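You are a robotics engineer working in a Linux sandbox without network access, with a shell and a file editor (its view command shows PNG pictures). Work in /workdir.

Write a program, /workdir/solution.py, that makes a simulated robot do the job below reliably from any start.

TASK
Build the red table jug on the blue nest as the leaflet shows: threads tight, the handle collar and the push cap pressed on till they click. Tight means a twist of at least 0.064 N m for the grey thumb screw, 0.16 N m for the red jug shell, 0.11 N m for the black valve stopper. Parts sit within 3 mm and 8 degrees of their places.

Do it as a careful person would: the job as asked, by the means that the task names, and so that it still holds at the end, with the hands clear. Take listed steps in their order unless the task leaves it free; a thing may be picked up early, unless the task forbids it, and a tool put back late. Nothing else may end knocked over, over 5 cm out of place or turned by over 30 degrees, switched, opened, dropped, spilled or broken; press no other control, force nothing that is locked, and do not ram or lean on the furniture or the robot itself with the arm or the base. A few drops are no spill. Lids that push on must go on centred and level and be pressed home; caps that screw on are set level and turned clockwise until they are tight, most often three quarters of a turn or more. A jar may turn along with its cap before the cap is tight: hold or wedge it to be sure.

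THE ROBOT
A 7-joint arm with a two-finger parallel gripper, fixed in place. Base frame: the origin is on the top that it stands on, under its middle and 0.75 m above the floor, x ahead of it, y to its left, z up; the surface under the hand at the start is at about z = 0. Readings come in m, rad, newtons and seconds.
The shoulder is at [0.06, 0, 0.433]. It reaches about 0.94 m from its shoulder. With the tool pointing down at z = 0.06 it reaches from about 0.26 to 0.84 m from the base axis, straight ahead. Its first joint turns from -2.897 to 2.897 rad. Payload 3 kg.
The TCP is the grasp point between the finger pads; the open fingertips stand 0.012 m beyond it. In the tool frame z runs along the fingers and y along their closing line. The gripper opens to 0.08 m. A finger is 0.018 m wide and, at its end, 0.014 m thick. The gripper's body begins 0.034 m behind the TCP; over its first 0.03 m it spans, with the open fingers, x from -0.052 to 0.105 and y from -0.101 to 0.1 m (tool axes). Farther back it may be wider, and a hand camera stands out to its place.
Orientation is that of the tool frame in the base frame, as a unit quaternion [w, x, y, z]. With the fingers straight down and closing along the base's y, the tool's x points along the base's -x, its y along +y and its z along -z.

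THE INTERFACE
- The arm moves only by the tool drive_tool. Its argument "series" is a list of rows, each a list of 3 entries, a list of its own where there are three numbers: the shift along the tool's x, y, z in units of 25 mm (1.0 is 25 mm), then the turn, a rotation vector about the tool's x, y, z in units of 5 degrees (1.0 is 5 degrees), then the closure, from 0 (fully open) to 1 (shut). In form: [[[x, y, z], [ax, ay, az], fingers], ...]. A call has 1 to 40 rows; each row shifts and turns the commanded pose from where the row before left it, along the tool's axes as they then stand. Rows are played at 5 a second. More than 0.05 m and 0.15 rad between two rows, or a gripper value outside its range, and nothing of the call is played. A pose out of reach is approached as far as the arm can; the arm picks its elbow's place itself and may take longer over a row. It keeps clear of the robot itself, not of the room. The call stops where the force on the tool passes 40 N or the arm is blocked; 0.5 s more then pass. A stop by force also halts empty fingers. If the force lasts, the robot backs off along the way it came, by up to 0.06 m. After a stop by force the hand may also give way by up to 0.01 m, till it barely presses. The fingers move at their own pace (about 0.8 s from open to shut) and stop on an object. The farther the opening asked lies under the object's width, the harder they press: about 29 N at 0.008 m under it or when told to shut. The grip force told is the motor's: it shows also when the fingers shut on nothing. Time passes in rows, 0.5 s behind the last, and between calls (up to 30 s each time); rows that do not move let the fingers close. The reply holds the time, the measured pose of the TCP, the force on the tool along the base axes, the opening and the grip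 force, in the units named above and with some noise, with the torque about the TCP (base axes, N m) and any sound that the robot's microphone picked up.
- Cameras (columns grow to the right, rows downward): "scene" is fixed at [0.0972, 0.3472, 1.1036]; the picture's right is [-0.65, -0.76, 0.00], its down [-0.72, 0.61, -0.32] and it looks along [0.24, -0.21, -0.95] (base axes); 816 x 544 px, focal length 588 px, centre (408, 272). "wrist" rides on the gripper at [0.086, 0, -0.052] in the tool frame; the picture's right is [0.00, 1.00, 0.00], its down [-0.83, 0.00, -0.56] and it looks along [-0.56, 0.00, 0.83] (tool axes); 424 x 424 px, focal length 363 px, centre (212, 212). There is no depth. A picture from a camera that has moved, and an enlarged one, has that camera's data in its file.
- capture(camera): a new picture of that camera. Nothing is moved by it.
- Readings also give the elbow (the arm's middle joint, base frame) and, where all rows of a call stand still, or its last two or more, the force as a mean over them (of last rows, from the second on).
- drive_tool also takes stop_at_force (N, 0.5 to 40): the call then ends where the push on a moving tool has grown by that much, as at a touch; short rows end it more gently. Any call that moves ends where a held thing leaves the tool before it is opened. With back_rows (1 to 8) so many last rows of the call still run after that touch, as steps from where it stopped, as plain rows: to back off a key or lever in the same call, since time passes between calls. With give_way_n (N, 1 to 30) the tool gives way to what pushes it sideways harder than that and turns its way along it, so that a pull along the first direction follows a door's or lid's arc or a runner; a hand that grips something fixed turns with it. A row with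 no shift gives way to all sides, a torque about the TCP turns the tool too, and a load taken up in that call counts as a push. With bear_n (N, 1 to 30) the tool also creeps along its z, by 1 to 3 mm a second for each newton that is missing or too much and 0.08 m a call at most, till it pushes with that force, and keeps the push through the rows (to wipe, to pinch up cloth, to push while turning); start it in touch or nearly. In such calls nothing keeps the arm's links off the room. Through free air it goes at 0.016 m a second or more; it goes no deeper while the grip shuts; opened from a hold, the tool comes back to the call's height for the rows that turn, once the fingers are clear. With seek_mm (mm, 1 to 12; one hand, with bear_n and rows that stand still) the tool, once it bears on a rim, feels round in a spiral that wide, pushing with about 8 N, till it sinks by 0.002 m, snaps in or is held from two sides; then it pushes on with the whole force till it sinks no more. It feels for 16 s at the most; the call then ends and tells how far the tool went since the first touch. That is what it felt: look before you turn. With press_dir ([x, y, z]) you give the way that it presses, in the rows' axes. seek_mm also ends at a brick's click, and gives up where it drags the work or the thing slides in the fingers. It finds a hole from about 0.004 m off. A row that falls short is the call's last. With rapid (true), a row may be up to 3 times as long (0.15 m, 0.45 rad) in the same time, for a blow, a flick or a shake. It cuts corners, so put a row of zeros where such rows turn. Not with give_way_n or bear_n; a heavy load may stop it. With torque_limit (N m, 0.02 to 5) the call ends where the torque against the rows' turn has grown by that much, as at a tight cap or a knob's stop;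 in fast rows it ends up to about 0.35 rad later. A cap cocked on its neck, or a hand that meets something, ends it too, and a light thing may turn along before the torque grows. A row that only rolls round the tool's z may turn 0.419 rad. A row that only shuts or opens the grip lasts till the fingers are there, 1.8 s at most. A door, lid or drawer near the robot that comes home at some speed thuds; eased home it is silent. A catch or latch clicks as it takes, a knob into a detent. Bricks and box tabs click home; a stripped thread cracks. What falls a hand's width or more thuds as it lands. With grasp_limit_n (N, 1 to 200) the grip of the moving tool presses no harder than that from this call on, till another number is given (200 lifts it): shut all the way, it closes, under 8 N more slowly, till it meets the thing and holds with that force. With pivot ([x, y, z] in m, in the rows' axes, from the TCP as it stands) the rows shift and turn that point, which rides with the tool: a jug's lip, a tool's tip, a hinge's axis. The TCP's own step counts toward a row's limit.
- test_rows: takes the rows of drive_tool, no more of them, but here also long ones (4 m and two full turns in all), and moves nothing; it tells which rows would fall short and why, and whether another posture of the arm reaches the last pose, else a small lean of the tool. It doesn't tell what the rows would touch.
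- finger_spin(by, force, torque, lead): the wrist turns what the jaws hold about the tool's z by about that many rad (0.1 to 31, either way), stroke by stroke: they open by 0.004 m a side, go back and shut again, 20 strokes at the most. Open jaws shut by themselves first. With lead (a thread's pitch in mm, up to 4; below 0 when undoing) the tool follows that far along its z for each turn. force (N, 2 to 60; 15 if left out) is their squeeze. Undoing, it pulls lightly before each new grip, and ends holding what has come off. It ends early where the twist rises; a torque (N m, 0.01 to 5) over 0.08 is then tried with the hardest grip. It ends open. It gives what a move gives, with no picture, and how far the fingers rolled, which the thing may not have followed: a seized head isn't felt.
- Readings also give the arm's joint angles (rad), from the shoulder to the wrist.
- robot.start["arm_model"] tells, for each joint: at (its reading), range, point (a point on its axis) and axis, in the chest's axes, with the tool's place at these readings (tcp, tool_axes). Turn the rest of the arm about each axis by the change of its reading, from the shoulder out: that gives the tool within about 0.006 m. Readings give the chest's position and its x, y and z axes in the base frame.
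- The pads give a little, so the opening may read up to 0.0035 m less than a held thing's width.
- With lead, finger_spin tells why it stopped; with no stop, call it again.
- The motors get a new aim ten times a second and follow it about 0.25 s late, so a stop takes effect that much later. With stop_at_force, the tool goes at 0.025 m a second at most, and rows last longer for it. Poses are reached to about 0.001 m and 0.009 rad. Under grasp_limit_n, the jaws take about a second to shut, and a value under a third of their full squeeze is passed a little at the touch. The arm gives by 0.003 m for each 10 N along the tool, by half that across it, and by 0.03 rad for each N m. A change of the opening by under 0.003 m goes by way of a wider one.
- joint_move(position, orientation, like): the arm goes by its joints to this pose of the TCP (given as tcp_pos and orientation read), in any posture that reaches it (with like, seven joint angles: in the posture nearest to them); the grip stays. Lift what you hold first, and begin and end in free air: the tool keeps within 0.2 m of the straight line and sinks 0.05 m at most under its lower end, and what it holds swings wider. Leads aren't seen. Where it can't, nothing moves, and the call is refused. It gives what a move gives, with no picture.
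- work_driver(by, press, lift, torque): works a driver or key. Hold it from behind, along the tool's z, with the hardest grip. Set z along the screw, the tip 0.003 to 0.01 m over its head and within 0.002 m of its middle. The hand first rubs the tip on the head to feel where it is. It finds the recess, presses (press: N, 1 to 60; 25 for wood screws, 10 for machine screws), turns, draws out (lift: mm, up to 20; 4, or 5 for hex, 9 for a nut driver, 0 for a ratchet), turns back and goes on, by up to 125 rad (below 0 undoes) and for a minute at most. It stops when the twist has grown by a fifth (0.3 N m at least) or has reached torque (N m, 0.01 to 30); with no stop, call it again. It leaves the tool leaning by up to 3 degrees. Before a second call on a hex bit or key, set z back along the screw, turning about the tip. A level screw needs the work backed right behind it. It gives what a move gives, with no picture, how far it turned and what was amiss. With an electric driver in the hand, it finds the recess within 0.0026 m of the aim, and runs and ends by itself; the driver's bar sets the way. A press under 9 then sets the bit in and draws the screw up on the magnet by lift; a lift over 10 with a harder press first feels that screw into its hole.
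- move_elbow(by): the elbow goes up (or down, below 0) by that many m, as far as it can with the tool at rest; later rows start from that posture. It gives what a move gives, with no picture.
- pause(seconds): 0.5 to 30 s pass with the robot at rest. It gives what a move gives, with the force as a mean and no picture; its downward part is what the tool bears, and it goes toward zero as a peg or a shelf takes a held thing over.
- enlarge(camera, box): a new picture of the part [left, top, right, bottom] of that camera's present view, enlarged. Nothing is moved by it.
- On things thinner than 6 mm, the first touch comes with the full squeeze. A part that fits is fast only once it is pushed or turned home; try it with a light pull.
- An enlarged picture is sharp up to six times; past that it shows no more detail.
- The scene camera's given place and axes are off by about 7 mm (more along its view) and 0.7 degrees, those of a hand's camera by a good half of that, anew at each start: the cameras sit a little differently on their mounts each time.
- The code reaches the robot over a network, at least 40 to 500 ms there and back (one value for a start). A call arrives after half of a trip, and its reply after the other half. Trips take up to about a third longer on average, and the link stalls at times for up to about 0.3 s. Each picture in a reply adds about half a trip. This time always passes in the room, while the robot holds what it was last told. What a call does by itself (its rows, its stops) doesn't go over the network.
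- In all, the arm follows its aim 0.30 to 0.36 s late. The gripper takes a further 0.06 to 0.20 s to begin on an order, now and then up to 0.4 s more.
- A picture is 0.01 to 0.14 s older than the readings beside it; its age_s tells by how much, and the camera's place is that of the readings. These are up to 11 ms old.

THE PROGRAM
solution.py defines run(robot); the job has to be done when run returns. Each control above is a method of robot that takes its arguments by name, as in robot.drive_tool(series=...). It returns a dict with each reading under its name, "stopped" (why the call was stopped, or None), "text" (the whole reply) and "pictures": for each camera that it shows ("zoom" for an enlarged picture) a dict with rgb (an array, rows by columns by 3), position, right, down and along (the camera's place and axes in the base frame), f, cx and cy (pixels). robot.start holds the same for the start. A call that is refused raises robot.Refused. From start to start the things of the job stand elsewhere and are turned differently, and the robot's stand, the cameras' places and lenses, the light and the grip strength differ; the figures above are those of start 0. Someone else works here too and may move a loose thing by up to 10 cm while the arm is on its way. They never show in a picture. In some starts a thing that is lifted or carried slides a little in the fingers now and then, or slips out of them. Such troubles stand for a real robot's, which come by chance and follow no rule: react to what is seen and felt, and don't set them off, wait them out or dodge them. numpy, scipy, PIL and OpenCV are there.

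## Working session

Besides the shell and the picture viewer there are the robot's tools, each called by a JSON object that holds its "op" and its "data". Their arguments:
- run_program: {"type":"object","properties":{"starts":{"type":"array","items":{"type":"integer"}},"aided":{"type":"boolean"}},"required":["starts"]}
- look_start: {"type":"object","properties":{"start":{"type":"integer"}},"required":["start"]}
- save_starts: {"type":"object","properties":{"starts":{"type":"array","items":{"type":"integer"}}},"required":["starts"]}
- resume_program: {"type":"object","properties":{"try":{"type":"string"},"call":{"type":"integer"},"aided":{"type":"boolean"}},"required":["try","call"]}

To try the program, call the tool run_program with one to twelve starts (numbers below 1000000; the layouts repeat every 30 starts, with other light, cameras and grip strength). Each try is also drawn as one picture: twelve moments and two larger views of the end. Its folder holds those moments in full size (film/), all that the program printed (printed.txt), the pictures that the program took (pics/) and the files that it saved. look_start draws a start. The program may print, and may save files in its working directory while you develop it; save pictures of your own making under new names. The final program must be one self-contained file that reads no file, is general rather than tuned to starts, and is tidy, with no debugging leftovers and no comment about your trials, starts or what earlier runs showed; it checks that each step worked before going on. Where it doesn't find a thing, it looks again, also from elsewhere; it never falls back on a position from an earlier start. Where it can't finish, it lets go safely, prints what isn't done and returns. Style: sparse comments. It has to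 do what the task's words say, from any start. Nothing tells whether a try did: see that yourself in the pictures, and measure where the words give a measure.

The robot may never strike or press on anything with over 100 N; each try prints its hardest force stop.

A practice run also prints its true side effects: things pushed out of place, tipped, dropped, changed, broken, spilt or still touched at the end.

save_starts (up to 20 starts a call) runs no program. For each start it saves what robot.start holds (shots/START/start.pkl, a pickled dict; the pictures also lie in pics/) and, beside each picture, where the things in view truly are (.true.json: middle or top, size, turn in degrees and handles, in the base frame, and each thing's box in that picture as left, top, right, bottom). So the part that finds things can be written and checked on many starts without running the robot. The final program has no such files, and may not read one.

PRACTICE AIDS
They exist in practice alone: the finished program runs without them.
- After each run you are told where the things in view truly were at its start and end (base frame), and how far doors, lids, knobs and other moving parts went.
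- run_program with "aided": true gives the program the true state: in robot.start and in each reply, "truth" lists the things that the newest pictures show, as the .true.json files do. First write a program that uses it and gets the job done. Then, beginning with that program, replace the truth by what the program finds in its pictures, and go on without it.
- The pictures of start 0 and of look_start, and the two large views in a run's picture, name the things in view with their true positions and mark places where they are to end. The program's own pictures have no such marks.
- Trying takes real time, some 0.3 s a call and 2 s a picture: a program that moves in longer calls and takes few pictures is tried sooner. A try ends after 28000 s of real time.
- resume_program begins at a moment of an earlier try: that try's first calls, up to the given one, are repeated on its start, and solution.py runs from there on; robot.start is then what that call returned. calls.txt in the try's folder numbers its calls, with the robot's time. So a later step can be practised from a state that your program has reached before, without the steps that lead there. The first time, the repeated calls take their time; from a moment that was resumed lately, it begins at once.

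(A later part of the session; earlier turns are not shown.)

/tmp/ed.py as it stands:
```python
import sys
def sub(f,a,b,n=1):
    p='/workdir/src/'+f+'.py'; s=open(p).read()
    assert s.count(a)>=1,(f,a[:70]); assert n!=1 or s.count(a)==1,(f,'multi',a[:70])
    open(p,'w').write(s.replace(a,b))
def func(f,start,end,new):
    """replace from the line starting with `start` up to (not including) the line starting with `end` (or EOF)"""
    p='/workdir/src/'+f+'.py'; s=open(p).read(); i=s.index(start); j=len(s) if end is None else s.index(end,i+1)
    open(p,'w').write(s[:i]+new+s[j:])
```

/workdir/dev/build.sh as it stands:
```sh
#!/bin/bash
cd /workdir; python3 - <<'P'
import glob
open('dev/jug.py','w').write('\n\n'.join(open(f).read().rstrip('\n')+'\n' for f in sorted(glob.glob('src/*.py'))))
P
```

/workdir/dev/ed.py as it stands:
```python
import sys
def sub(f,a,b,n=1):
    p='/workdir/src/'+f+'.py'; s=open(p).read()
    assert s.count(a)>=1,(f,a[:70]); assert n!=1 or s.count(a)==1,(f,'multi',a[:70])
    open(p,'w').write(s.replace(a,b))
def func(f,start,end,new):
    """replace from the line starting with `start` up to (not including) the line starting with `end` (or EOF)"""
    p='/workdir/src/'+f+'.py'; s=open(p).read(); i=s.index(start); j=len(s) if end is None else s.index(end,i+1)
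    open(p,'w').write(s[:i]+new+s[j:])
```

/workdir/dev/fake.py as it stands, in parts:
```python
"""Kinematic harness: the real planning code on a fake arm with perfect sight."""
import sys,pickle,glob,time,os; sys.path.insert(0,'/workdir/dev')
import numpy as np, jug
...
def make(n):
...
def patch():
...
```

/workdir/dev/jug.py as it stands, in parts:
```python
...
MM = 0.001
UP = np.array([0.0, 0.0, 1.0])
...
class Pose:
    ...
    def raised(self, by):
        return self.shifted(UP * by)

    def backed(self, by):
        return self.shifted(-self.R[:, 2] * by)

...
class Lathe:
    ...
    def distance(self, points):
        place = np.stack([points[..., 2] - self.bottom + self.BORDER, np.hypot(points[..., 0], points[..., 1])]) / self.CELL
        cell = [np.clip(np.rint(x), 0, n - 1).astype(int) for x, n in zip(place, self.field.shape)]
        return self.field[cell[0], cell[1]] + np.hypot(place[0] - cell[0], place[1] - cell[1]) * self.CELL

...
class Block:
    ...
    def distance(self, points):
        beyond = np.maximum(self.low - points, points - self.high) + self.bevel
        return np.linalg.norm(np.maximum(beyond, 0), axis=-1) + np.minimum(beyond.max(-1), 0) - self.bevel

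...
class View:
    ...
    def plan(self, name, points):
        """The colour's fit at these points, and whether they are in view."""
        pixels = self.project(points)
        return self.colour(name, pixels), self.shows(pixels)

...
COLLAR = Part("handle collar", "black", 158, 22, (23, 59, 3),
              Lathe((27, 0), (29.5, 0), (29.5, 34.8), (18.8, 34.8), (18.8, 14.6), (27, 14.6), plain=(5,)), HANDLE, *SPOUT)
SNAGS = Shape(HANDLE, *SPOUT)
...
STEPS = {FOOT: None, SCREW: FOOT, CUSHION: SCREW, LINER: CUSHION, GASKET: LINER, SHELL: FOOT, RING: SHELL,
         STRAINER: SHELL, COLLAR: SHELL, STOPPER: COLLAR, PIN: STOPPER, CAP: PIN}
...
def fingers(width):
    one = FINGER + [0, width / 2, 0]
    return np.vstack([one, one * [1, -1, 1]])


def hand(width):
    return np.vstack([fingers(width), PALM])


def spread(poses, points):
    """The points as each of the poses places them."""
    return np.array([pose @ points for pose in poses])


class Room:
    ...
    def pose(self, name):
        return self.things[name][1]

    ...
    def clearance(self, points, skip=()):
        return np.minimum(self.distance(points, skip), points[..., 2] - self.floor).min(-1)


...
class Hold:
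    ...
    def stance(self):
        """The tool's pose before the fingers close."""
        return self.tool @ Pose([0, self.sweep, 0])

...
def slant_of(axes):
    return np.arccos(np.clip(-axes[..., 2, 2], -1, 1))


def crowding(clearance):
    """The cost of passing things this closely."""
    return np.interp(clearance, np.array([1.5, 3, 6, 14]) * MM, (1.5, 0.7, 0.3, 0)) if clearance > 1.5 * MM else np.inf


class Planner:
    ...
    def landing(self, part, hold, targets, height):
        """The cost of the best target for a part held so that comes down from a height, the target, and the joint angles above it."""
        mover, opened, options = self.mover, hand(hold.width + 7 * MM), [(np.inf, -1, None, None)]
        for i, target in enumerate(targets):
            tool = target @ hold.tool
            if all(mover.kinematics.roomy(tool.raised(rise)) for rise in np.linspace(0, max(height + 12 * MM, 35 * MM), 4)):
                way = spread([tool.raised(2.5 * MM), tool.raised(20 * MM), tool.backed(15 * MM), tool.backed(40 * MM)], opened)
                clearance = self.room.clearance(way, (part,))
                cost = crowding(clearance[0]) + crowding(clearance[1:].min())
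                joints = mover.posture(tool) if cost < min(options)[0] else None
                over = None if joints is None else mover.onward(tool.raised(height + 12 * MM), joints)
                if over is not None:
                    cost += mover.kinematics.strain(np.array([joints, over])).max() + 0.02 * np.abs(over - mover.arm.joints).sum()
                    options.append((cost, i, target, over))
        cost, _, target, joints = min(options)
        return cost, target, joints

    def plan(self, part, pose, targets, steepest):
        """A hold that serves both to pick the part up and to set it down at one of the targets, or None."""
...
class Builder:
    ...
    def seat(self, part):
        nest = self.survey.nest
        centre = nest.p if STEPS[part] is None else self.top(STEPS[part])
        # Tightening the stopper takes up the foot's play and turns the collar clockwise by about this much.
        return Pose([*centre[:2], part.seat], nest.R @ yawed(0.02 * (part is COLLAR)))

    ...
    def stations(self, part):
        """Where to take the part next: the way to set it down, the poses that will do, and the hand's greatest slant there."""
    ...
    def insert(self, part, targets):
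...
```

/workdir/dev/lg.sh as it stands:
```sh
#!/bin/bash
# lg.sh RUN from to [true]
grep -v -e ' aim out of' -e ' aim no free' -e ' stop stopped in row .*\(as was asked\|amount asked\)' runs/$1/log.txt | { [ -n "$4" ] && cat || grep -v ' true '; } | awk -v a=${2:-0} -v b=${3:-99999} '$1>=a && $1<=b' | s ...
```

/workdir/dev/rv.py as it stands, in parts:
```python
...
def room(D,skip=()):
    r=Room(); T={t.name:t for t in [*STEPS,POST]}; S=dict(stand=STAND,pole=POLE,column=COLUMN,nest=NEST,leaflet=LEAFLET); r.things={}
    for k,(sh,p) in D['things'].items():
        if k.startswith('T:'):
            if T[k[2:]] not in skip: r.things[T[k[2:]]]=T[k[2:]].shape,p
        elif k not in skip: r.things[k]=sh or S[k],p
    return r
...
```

```bash
cd /workdir; W=150 dev/lg.sh 030_start130 0 1100 true | grep -v -e ' bear '| head -70; cat /tmp/fake1.txt | cut -c1-200
```

```text
809 #1 ===== handle collar
826 #13 hunt handle collar 1.30 [323.78 -381.12 0. ]
856 #25 accept handle collar 1.29 [338.38 -394.04 28.74] [0.2 0.98 -0.02]
856 #25 move handle collar rest_on_neck slant 0.61 0.98 spot [0. 0. 5.] 6.00 0.00
890 #29 true [349. -370. 26.] -69.00 90 [-17. 68.] tcp [305.2 -404.6 79.9]
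890 #29 sight handle collar [2.02 0.85 0.29] [340.4 -393.19 29.04] 0.61 0.00
892 #31 true [349. -370. 26.] -69.00 90 [-17. 68.] tcp [322. -398.3 57.5]
892 #31 sight handle collar [1.64 0.77 0.56] [340.02 -393.27 29.3 ] 0.58 0.00
900 #38 true [349. -369. 26.] -69.00 90 [-16. 67.] tcp [333.5 -393.8 39.1]
900 #38 grip handle collar [-0.3 0.04 -0.32] 0.00 0.48 0.50 57.10 at [339.82 -392.76 29.28]
902 #40 true [349. -369. 48.] -69.00 90 [6. 89.] tcp [333.4 -393.5 61.1]
902 #40 held handle collar [0.12 0.18 0.21] 0.06 0.74 0.74 57.10 at [339.76 -392.39 51.71]
912 #45 true [388. 50. 180.] -14.00 1 [124. 236.] tcp [410.2 54.8 203.1]
912 #45 held handle collar [1.15 0.09 0.38] 0.27 0.67 0.66 57.10 at [406.91 45.26 196.96]
927 #52 touch [0. 0. 0.] 7.79 [0.82 0.78 7.79] [-0.72 -0.24 2.08]
931 #55 lead [44.19 -12.82 0. ] [-0.44 0.1 2.68]
932 #57 true [390. 50. 151.] -14.00 1 [94. 207.] tcp [411.4 55.2 173.6]
932 #57 held handle collar [0.76 0.42 0.21] 0.05 0.66 0.66 57.10 at [408.12 45.65 167.46]
939 #63 touch [2.01 0.3 0. ] 9.88 [2. 0.49 9.88] [-1.18 0.26 2. ]
942 #66 lead [-33.73 9.28 0. ] [-1.87 0.31 2.3 ]
952 #73 touch [1.17 0.66 0. ] 8.60 [1.22 0.87 8.6 ] [-0.95 -0.36 1.72]
955 #76 lead [-20.35 -6.26 0. ] [-1.07 -0.52 2.21]
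964 #83 touch [0.4 0.79 0. ] 7.65 [0.4 0.11 7.65] [-0.76 -0.19 2.07]
968 #86 lead [31.24 -6.89 0. ] [-0.56 -0.45 3.28]
978 #95 touch [1.27 -0.09 0. ] 8.24 [1.41 -0.26 8.24] [-1.42 1.01 2.64]
979 #97 true [389. 48. 152.] -14.00 1 [95. 208.] tcp [411.3 53.6 174.4]
979 #97 held handle collar [1.1 0.2 0.31] -0.40 0.68 0.33 57.10 at [407.99 44.02 168.33]
979 #97 SLID handle collar [1.1 0.2 0.31] -0.40
987 #103 touch [0.87 -0.21 0. ] 8.30 [1.26 -0.42 8.3 ] [-0.77 -0.05 2.48]
996 #110 touch [0.25 -0.86 0. ] 8.95 [-0.02 -0.7 8.95] [-0.06 -0.07 1.71]
1007 #119 touch [-0.62 -0.65 0. ] 8.42 [-0.41 -0.79 8.42] [0.82 1.01 2.29]
1016 #126 touch [-0.87 0.21 0. ] 8.68 [0.07 0.39 8.68] [0.51 -1.01 2.16]
1019 #129 lead [38.96 -11.03 0. ] [0.85 -1.34 2.92]
1020 #131 true [389. 51. 151.] -14.00 1 [94. 207.] tcp [410.8 55.8 173.8]
1020 #131 held handle collar [-0.34 0.07 -0.24] 0.12 0.66 0.65 57.10 at [407.11 45.48 168.47]
1028 #137 touch [1.01 0.14 0. ] 9.17 [0.62 -0.18 9.17] [-0.38 -0.24 2.36]
1031 #140 lead [-19.74 6.41 0. ] [-0.61 -0.25 3.45]
1038 #144 touch [-0.39 0.02 0. ] 8.48 [0.07 0.29 8.48] [-0.22 -0.18 2.11]
1041 #147 lead [41.89 -10.44 0. ] [0. -0.16 2.75]
1049 #154 touch [0.89 0.08 0. ] 9.58 [1.01 -0.08 9.58] [-0.81 -0.08 1.65]
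1052 #157 lead [-26.12 15.34 0. ] [-1.5 0.21 2.33]
1058 #161 touch [0.79 -0.08 0. ] 8.68 [0.47 0.49 8.68] [-0.24 0.05 2. ]
1059 #163 true [390. 51. 151.] -14.00 1 [94. 207.] tcp [411.2 55.8 173.7]
1059 #163 held handle collar [-0.29 0.04 0.2 ] 0.54 0.67 0.66 57.10 at [407.54 45.46 168.38]
1066 #168 touch [-0.25 0.86 0. ] 8.87 [0.14 0.51 8.87] [0.2 -0.27 1.7 ]
1075 #175 touch [0.62 0.65 0. ] 9.24 [0.81 -0.1 9.24] [-1.09 -0.4 1.91]
1083 #182 touch [1.75 -0.43 0. ] 10.29 [2.11 -0.69 10.29] [-1.09 -0.09 1.78]
1095 #191 touch [-1.3 1.25 0. ] 8.62 [-0.36 0.58 8.62] [0.54 -1.14 2.17]
1098 #194 lead [37.48 -8.12 0. ] [0.15 -1.16 3.37]
1099 #196 true [388. 51. 150.] -14.00 1 [94. 207.] tcp [409.7 56.6 173.5]
1099 #196 held handle collar [-0.35 -0.08 0.32] 0.17 0.66 0.66 57.10 at [405.99 46.27 168.19]
1 D r0.45 67s ok [7,14,3,4]2s ring:inse0.4/0.4 collar:rest0.2/1.4 stopper:inse0.4/0.4 pin:inse0.4/0.4 
2 D r0.47 54s ok [7,14,3,4]2s 
3 D r0.40 69s ok [7,13,3,3]2s collar:park0.5/0.6 collar:rest0.2/1.4 ['unreachable [277.41 215.31 162.17]', 'unreachable [277.41 215.31 123.83]']
4 D r0.42 72s ok [7,13,3,4]1s ring:inse0.4/0.4 strainer:inse0.4/0.4 collar:rest0.6/1.0 pin:inse0.4/0.4 
5 D r0.34 54s ok [7,13,3,4]2s arc1.9/0.2 ring:park0.6/0.6 liner:inse0.4/0.4 gasket:inse0.4/0.4 shell:inse0.4/0.4 arc1.8/0.4 ring:inse0.4/0.4 strainer:inse0.6/0.6 collar:rest0.1/1.6 collar:inse0.4/0.4 
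6 D r0.36 51s ok [7,13,3,4]1s arc2.2/0.2 ring:inse0.6/0.6 collar:rest0.2/1.6 
7 D r0.41 58s ok [7,13,3,4]1s collar:park0.1/0.3 collar:rest0.2/1.4 pin:inse0.4/0.4 cap:inse0.6/0.6 
8 D r0.40 50s ok [7,13,3,4]4s collar:rest0.2/1.6 stopper:inse0.6/0.6 cap:inse0.4/0.4 ['unreachable [180.9  161.88 186.93]']
9 D r0.51 64s ok [7,14,3,4]1s arc1.8/0.0 cushion:inse0.4/0.4 collar:park1.0/0.7 collar:rest0.2/1.4 cap:inse0.4/0.4 ['unreachable [321.47 196.73 125.33]']
10 D r0.41 61s ok [7,13,3,4]1s collar:rest0.6/1.0 pin:inse0.4/0.4 wr1/14 wr11/2 
11 D r0.40 29s ok [7,13,3,4]1s ring:inse0.4/0.4 stopper:inse0.4/0.4 
12 D r0.39 22s ok [7,12,3,4]1s strainer:inse0.6/0.6 collar:rest0.4/0.4 stopper:inse0.6/0.6 ['unreachable [ 289.58 -121.66  180.23]']
13 D r0.51 43s ok [7,14,3,4]1s collar:rest0.5/1.4 pin:inse0.6/0.6 cap:inse0.4/0.4 ['unreachable [397.9  123.37 234.2 ]']
14 D r0.47 54s ok [7,14,3,4]1s cushion:inse0.4/0.4 ['unreachable [326.44 222.53 173.25]', 'unreachable [326.44 222.53 137.  ]']
15 D r0.42 37s ok [7,13,3,4]1s collar:rest0.4/1.4 pin:inse0.4/0.4 cap:inse0.4/0.4 ['unreachable [ 438.02 -260.55  276.24]']
16 D r0.47 35s ok [7,14,3,4]1s collar:rest0.2/1.4 ['unreachable [391.29 -53.34 183.67]', 'unreachable [391.29 -53.34 217.83]']
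17 D r0.51 86s ok [7,14,3,4]1s arc1.3/0.0 liner:inse0.4/0.4 collar:park1.2/0.4 collar:rest0.4/1.2 ['unreachable [ 444.6  -131.17  326.72]', 'unreachable [ 513.86 -204.59  310.53]']
18 D r0.45 94s ok [7,14,3,4]2s stopper:park0.6/0.6 ring:inse0.4/0.4 collar:rest0.1/1.6 pin:inse0.4/0.4 
19 D r0.45 32s ok [7,14,3,4]1s arc2.0/0.0 shell:inse0.4/0.4 collar:rest0.6/1.0 
20 D r0.49 40s ok [7,14,3,4]1s collar:rest0.2/1.4 cap:inse0.4/0.4 
21 D r0.42 54s ok [7,13,3,4]1s foot:inse0.4/0.4 ring:inse0.6/0.6 collar:rest0.2/1.4 pin:inse0.4/0.4 
22 D r0.54 40s ok [7,14,3,4]1s arc2.0/0.0 shell:inse0.6/0.6 collar:inse0.2/0.5 
23 D r0.45 49s ok [7,14,3,4]2s collar:park0.1/0.1 collar:rest0.2/1.4 stopper:inse0.6/0.6 
24 D r0.45 61s ok [7,14,3,4]2s collar:rest0.2/1.4 stopper:inse0.4/0.4 cap:inse0.4/0.4 
25 D r0.45 58s ok [7,14,3,4]2s collar:rest0.2/1.4 stopper:inse0.4/0.4 
26 D r0.45 69s ok [7,14,3,4]1s collar:park0.5/1.0 shell:park0.0/0.0 cushion:inse0.4/0.4 collar:rest0.2/1.4 ['unreachable [503.12  -6.5  249.49]']
27 D r0.51 48s ok [7,14,3,4]1s liner:inse0.6/0.6 collar:rest0.2/1.6 wr6/1 ['unreachable [508.7  195.08 161.  ]', 'unreachable [519.9  198.32 161.  ]']
28 D r0.35 36s ok [7,13,3,4]1s ring:park0.8/0.8 arc1.5/0.2 collar:inse0.4/0.4 stopper:inse0.4/0.4 arc1.5/0.2 
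29 D r0.50 49s ok [7,14,3,4]1s liner:inse0.4/0.4 shell:inse0.4/0.4 cap:inse0.6/0.6 wr2/14 
0 D r0.45 53s ok [7,14,3,4]1s ring:inse0.4/0.4 pin:inse0.4/0.4 
```

```bash
cd /workdir; W=150 dev/lg.sh 030_start130 1480 2100 true | grep -v -e ' bear '| head -50; python3 - <<'EOF'
import sys; sys.path.insert(0,'/workdir/dev')
from ed import *
sub('i_grasp',"""                cost = crowding(clearance[0]) + crowding(clearance[1:].min())
""","""                cost = crowding(clearance[0]) + crowding(clearance[1:].min())
                if part is COLLAR and self.room.distance(tool.raised(MM) @ fingers(hold.width - 2 * MM), (part,)).min() < 2 * MM:
                    continue
""")
EOF
bash dev/build.sh; cat > /tmp/t6.py <<'EOF'
import sys; sys.path.insert(0,'/workdir/dev')
from fake import *
patch()
for n in map(int,sys.argv[1:]):
    b=make(n); order=list(STEPS)
    for p in order[:8]: b.room.put(p,b.seat(p)); b.built.append(p)
    t0=time.time()
    for put,targets,steep in b.stations(COLLAR):
        h=b.planner.plan(COLLAR,b.room.pose(COLLAR),targets,steep)
        if h: break
    if not h: print(n,'none'); continue
    way=spread([h.stance.backed(s*.05) for s in (0,.3,.6)],hand(h.opening))
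    print(n,put.__name__,f'{time.time()-t0:.0f}s slant %.2f %.2f'%(slant_of(b.room.pose(COLLAR).R@h.tool.R),slant_of(h.tool.R)),'spot',h.spot[2]/MM,'tcp',h.tool.p/MM,'y',h.tool.R[:,1],'snag %.1f'%(SNAGS.distance(way+4*MM*UP).min()/MM),'low %.1f'%((h.tool@fingers(h.width))[:,2].min()/MM),h.gap/MM)
EOF
python3 /tmp/t6.py 1 4 5 6 8 10 13 15 > /tmp/a.txt & python3 /tmp/t6.py 16 18 19 20 21 24 25 27; wait; cat /tmp/a.txt
```

```text
1481 #509 touch [-0.87 -1.58 0. ] 10.30 [-0.22 -1.5 10.3 ] [0.69 0.9 1.85]
1484 #512 lead [10.24 20.97 -0. ] [1.04 1.36 2.43]
1485 #514 true [390. 53. 153.] -29.00 1 [96. 209.] tcp [412.5 52.4 175.5]
1485 #514 held handle collar [0.15 0.11 -0.06] 0.43 0.64 0.64 57.10 at [406.54 43.47 170.12]
1494 #520 touch [-0.84 0.28 0. ] 9.12 [-0.85 0.81 9.12] [0.73 -1.12 1.93]
1494 #520 TROUBLE again the handle collar doesn't go in
1510 #532 inspect handle collar [407.11 44.54 162.44] top [403.91 50.73 196.54] 11.54 -24.19 [0.68]
1510 #532 move handle collar insert slant 0.20 0.00 spot [0. 0. 23.] 6.00 0.00
1520 #536 true [392. 50. 142.] -28.00 11 [74. 211.] tcp [400. 59.6 236.7]
1520 #536 sight handle collar [-0.69 0.59 -0.38] [406.41 45.14 162.06] 0.59 0.00
1522 #538 true [392. 50. 142.] -28.00 11 [74. 211.] tcp [402.3 53.8 209.3]
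1522 #538 sight handle collar [-0.77 0.53 -0.15] [406.33 45.07 162.29] 0.61 0.00
1531 #545 true [392. 51. 142.] -28.00 11 [74. 211.] tcp [403.8 50.7 187.7]
1531 #545 grip handle collar [-1.23 0.07 -0.01] 0.00 0.45 0.39 57.50 at [406.47 45.13 162.29]
1533 #547 true [391. 50. 165.] -28.00 11 [97. 234.] tcp [403.3 49.8 210.4]
1533 #547 held handle collar [-0.03 -0.29 -0.01] 0.06 0.79 0.79 57.50 at [405.5 45.34 184.76]
1538 #551 true [418. 58. 179.] -135.00 0 [123. 235.] tcp [405.7 45.9 222.6]
1538 #551 held handle collar [-0.03 -0.45 0.02] -0.11 0.68 0.68 57.50 at [407.04 45.14 196.66]
1551 #557 touch [0. 0. 0.] 9.87 [-0.77 -0.16 9.87] [1.87 -0.21 2.08]
1554 #560 lead [16.46 -7.37 0. ] [1.89 0.08 2.91]
1555 #562 true [416. 59. 152.] -135.00 0 [96. 208.] tcp [404.1 46.3 195.4]
1555 #562 held handle collar [-0.21 -0.13 0.02] -0.03 0.70 0.70 57.50 at [405.54 45.56 169.47]
1563 #568 touch [-0.61 0.08 0. ] 9.87 [-0.23 0.39 9.87] [1.07 -0.24 1.65]
1566 #571 lead [19.27 -14.96 0. ] [1.38 -0.25 1.74]
1576 #578 touch [0.35 -0.18 0. ] 7.37 [0.62 -0.21 7.37] [-0.48 -0.17 2.63]
1579 #581 lead [-10.32 18.25 0. ] [0.01 0.03 2.87]
1587 #588 touch [0.03 0.81 0. ] 9.57 [0.07 1.64 9.57] [1.71 -0.51 2.11]
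1591 #591 lead [13.88 -17.79 0. ] [1.49 -1.11 2.86]
1604 #600 HEARD snap
1606 #601 touch [0.13 0.75 0. ] -1.43 [0.88 0.29 -1.43] [1.31 -1.54 4.83]
1614 #607 true [418. 59. 139.] -134.00 0 [83. 195.] tcp [397. 44.9 296.6]
1618 #610 true [418. 59. 139.] -134.00 0 [83. 195.] tcp [410.4 36.6 297.5]
1618 #610 inspect handle collar [406.58 45.04 156.92] top [406.15 44.84 191.72] 0.77 -134.15 [0.83]
1618 #610 ===== valve stopper
1618 #610 move valve stopper insert slant 0.20 0.20 spot [0. 0. 18.] 6.00 0.00
1629 #614 true [509. -110. 14.] 135.00 0 [0. 28.] tcp [515. -118.2 73.7]
1629 #614 sight valve stopper [-0.22 0.44 -0. ] [508.92 -110.43 -0. ] 0.61 0.00
1631 #616 true [509. -110. 14.] 135.00 0 [0. 28.] tcp [510.2 -114.4 45.4]
1631 #616 sight valve stopper [-0.11 0.44 -0. ] [509.03 -110.43 -0. ] 0.58 0.00
1639 #623 true [509. -109. 14.] 135.00 0 [0. 28.] tcp [510.2 -110.9 25.2]
1639 #623 grip valve stopper [0.4 0.3 0.01] -0.00 0.61 0.63 47.30 at [509.47 -110.12 -0. ]
1640 #625 true [508. -109. 35.] 135.00 0 [21. 49.] tcp [509.3 -110.6 46.4]
1640 #625 held valve stopper [-0.18 0.21 -0.01] 0.11 0.75 0.75 47.30 at [508.35 -109.5 21.27]
1646 #629 true [406. 45. 222.] -135.00 0 [208. 236.] tcp [408.3 46.6 233.2]
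1646 #629 held valve stopper [-0.07 0.01 0.04] 0.14 0.67 0.67 47.30 at [406.83 44.5 208.06]
1652 #632 touch [0. 0. 0.] 2.98 [0.14 -0.05 2.98] [0.3 -1.48 3.23]
1657 #637 true [406. 46. 199.] -135.00 0 [185. 213.] tcp [413.8 51.8 285.1]
1662 #640 true [406. 46. 199.] -135.00 0 [185. 213.] tcp [399.1 51.7 284.9]
1662 #640 inspect valve stopper [406.79 45.01 184.56] top [406.64 44.71 213.16] 0.66 -45.00 [0.72]
1662 #640 arc 4.30 0.00
16 rest_on_neck 13s slant 0.06 1.57 spot 9.0 tcp [3.04 8.36 9.  ] y [-0.94  0.34  0.  ] snag 2.8 low -1.0 6.0
18 rest_on_neck 9s slant 0.11 1.57 spot 9.0 tcp [1.55 8.76 9.  ] y [ 0.98 -0.17  0.  ] snag -1.1 low -1.0 6.0
19 rest_on_neck 13s slant 0.43 1.18 spot 9.0 tcp [ 1.43  8.1  12.41] y [-0.98  0.17  0.  ] snag -1.0 low -0.5 6.0
20 rest_on_neck 10s slant 0.06 1.57 spot 9.0 tcp [3.04 8.36 9.  ] y [-0.94  0.34  0.  ] snag 2.8 low -1.0 6.0
21 rest_on_neck 6s slant 0.02 1.57 spot 9.0 tcp [3.04 8.36 9.  ] y [ 0.94 -0.34  0.  ] snag 2.8 low -1.0 6.0
24 rest_on_neck 7s slant 0.05 1.57 spot 9.0 tcp [3.04 8.36 9.  ] y [ 0.94 -0.34  0.  ] snag 2.8 low -1.0 6.0
25 rest_on_neck 14s slant 0.05 1.57 spot 9.0 tcp [3.04 8.36 9.  ] y [-0.94  0.34  0.  ] snag 2.8 low -1.0 6.0
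27 park 4s slant 0.27 1.77 spot 5.0 tcp [4.36 7.56 3.26] y [ 0.87 -0.5   0.  ] snag 9.5 low -13.8 6.0
1 rest_on_neck 12s slant 0.05 1.57 spot 9.0 tcp [3.04 8.36 9.  ] y [-0.94  0.34  0.  ] snag 2.8 low -1.0 6.0
4 rest_on_neck 19s slant 0.44 1.18 spot 9.0 tcp [ 1.43  8.1  12.41] y [ 0.98 -0.17  0.  ] snag -1.0 low -0.5 6.0
5 rest_on_neck 4s slant 0.05 1.57 spot 9.0 tcp [3.04 8.36 9.  ] y [-0.94  0.34  0.  ] snag 2.8 low -1.0 6.0
6 rest_on_neck 12s slant 0.32 1.38 spot -55.25000000000001 tcp [-73.82   8.73 -53.54] y [ 0.98 -0.    0.19] snag 5.3 low -68.3 6.0
8 rest_on_neck 11s slant 0.22 1.57 spot 9.0 tcp [4.45 7.71 9.  ] y [ 0.87 -0.5   0.  ] snag 4.2 low -1.0 6.0
10 rest_on_neck 12s slant 0.16 1.57 spot 9.0 tcp [3.04 8.36 9.  ] y [-0.94  0.34  0.  ] snag 2.8 low -1.0 6.0
13 rest_on_neck 17s slant 0.48 1.57 spot 9.0 tcp [-1.55  8.76  9.  ] y [-0.98 -0.17  0.  ] snag -1.5 low -1.0 6.0
15 rest_on_neck 9s slant 0.31 1.57 spot 9.0 tcp [0.  8.9 9. ] y [-1.  0.  0.] snag -1.1 low -1.0 6.0
```

```bash
cd /workdir; ls; cat dev/build.sh; wc -l src/*.py; grep -c '#D' dev/jug.py; cat solution.py
```

```text
dev
pics
runs
shots
solution.py
src
start0
view
#!/bin/bash
cd /workdir; python3 - <<'P'
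import glob
open('dev/jug.py','w').write('\n\n'.join(open(f).read().rstrip('\n')+'\n' for f in sorted(glob.glob('src/*.py'))))
P
   257 src/a_core.py
   208 src/b_shapes.py
   199 src/c_vision.py
    86 src/d_parts.py
   228 src/e_plan.py
   131 src/f_eyes.py
   136 src/g_find.py
   282 src/h_survey.py
   191 src/i_grasp.py
   200 src/j_hands.py
   416 src/k_build.py
  2334 total
33
import sys; sys.path.insert(0,'/workdir/dev')
import again
def run(robot): again.go(robot,[('027_start130','collar','stopper'),('027_start137','collar','collar'),('027_start143','collar','collar')])
```

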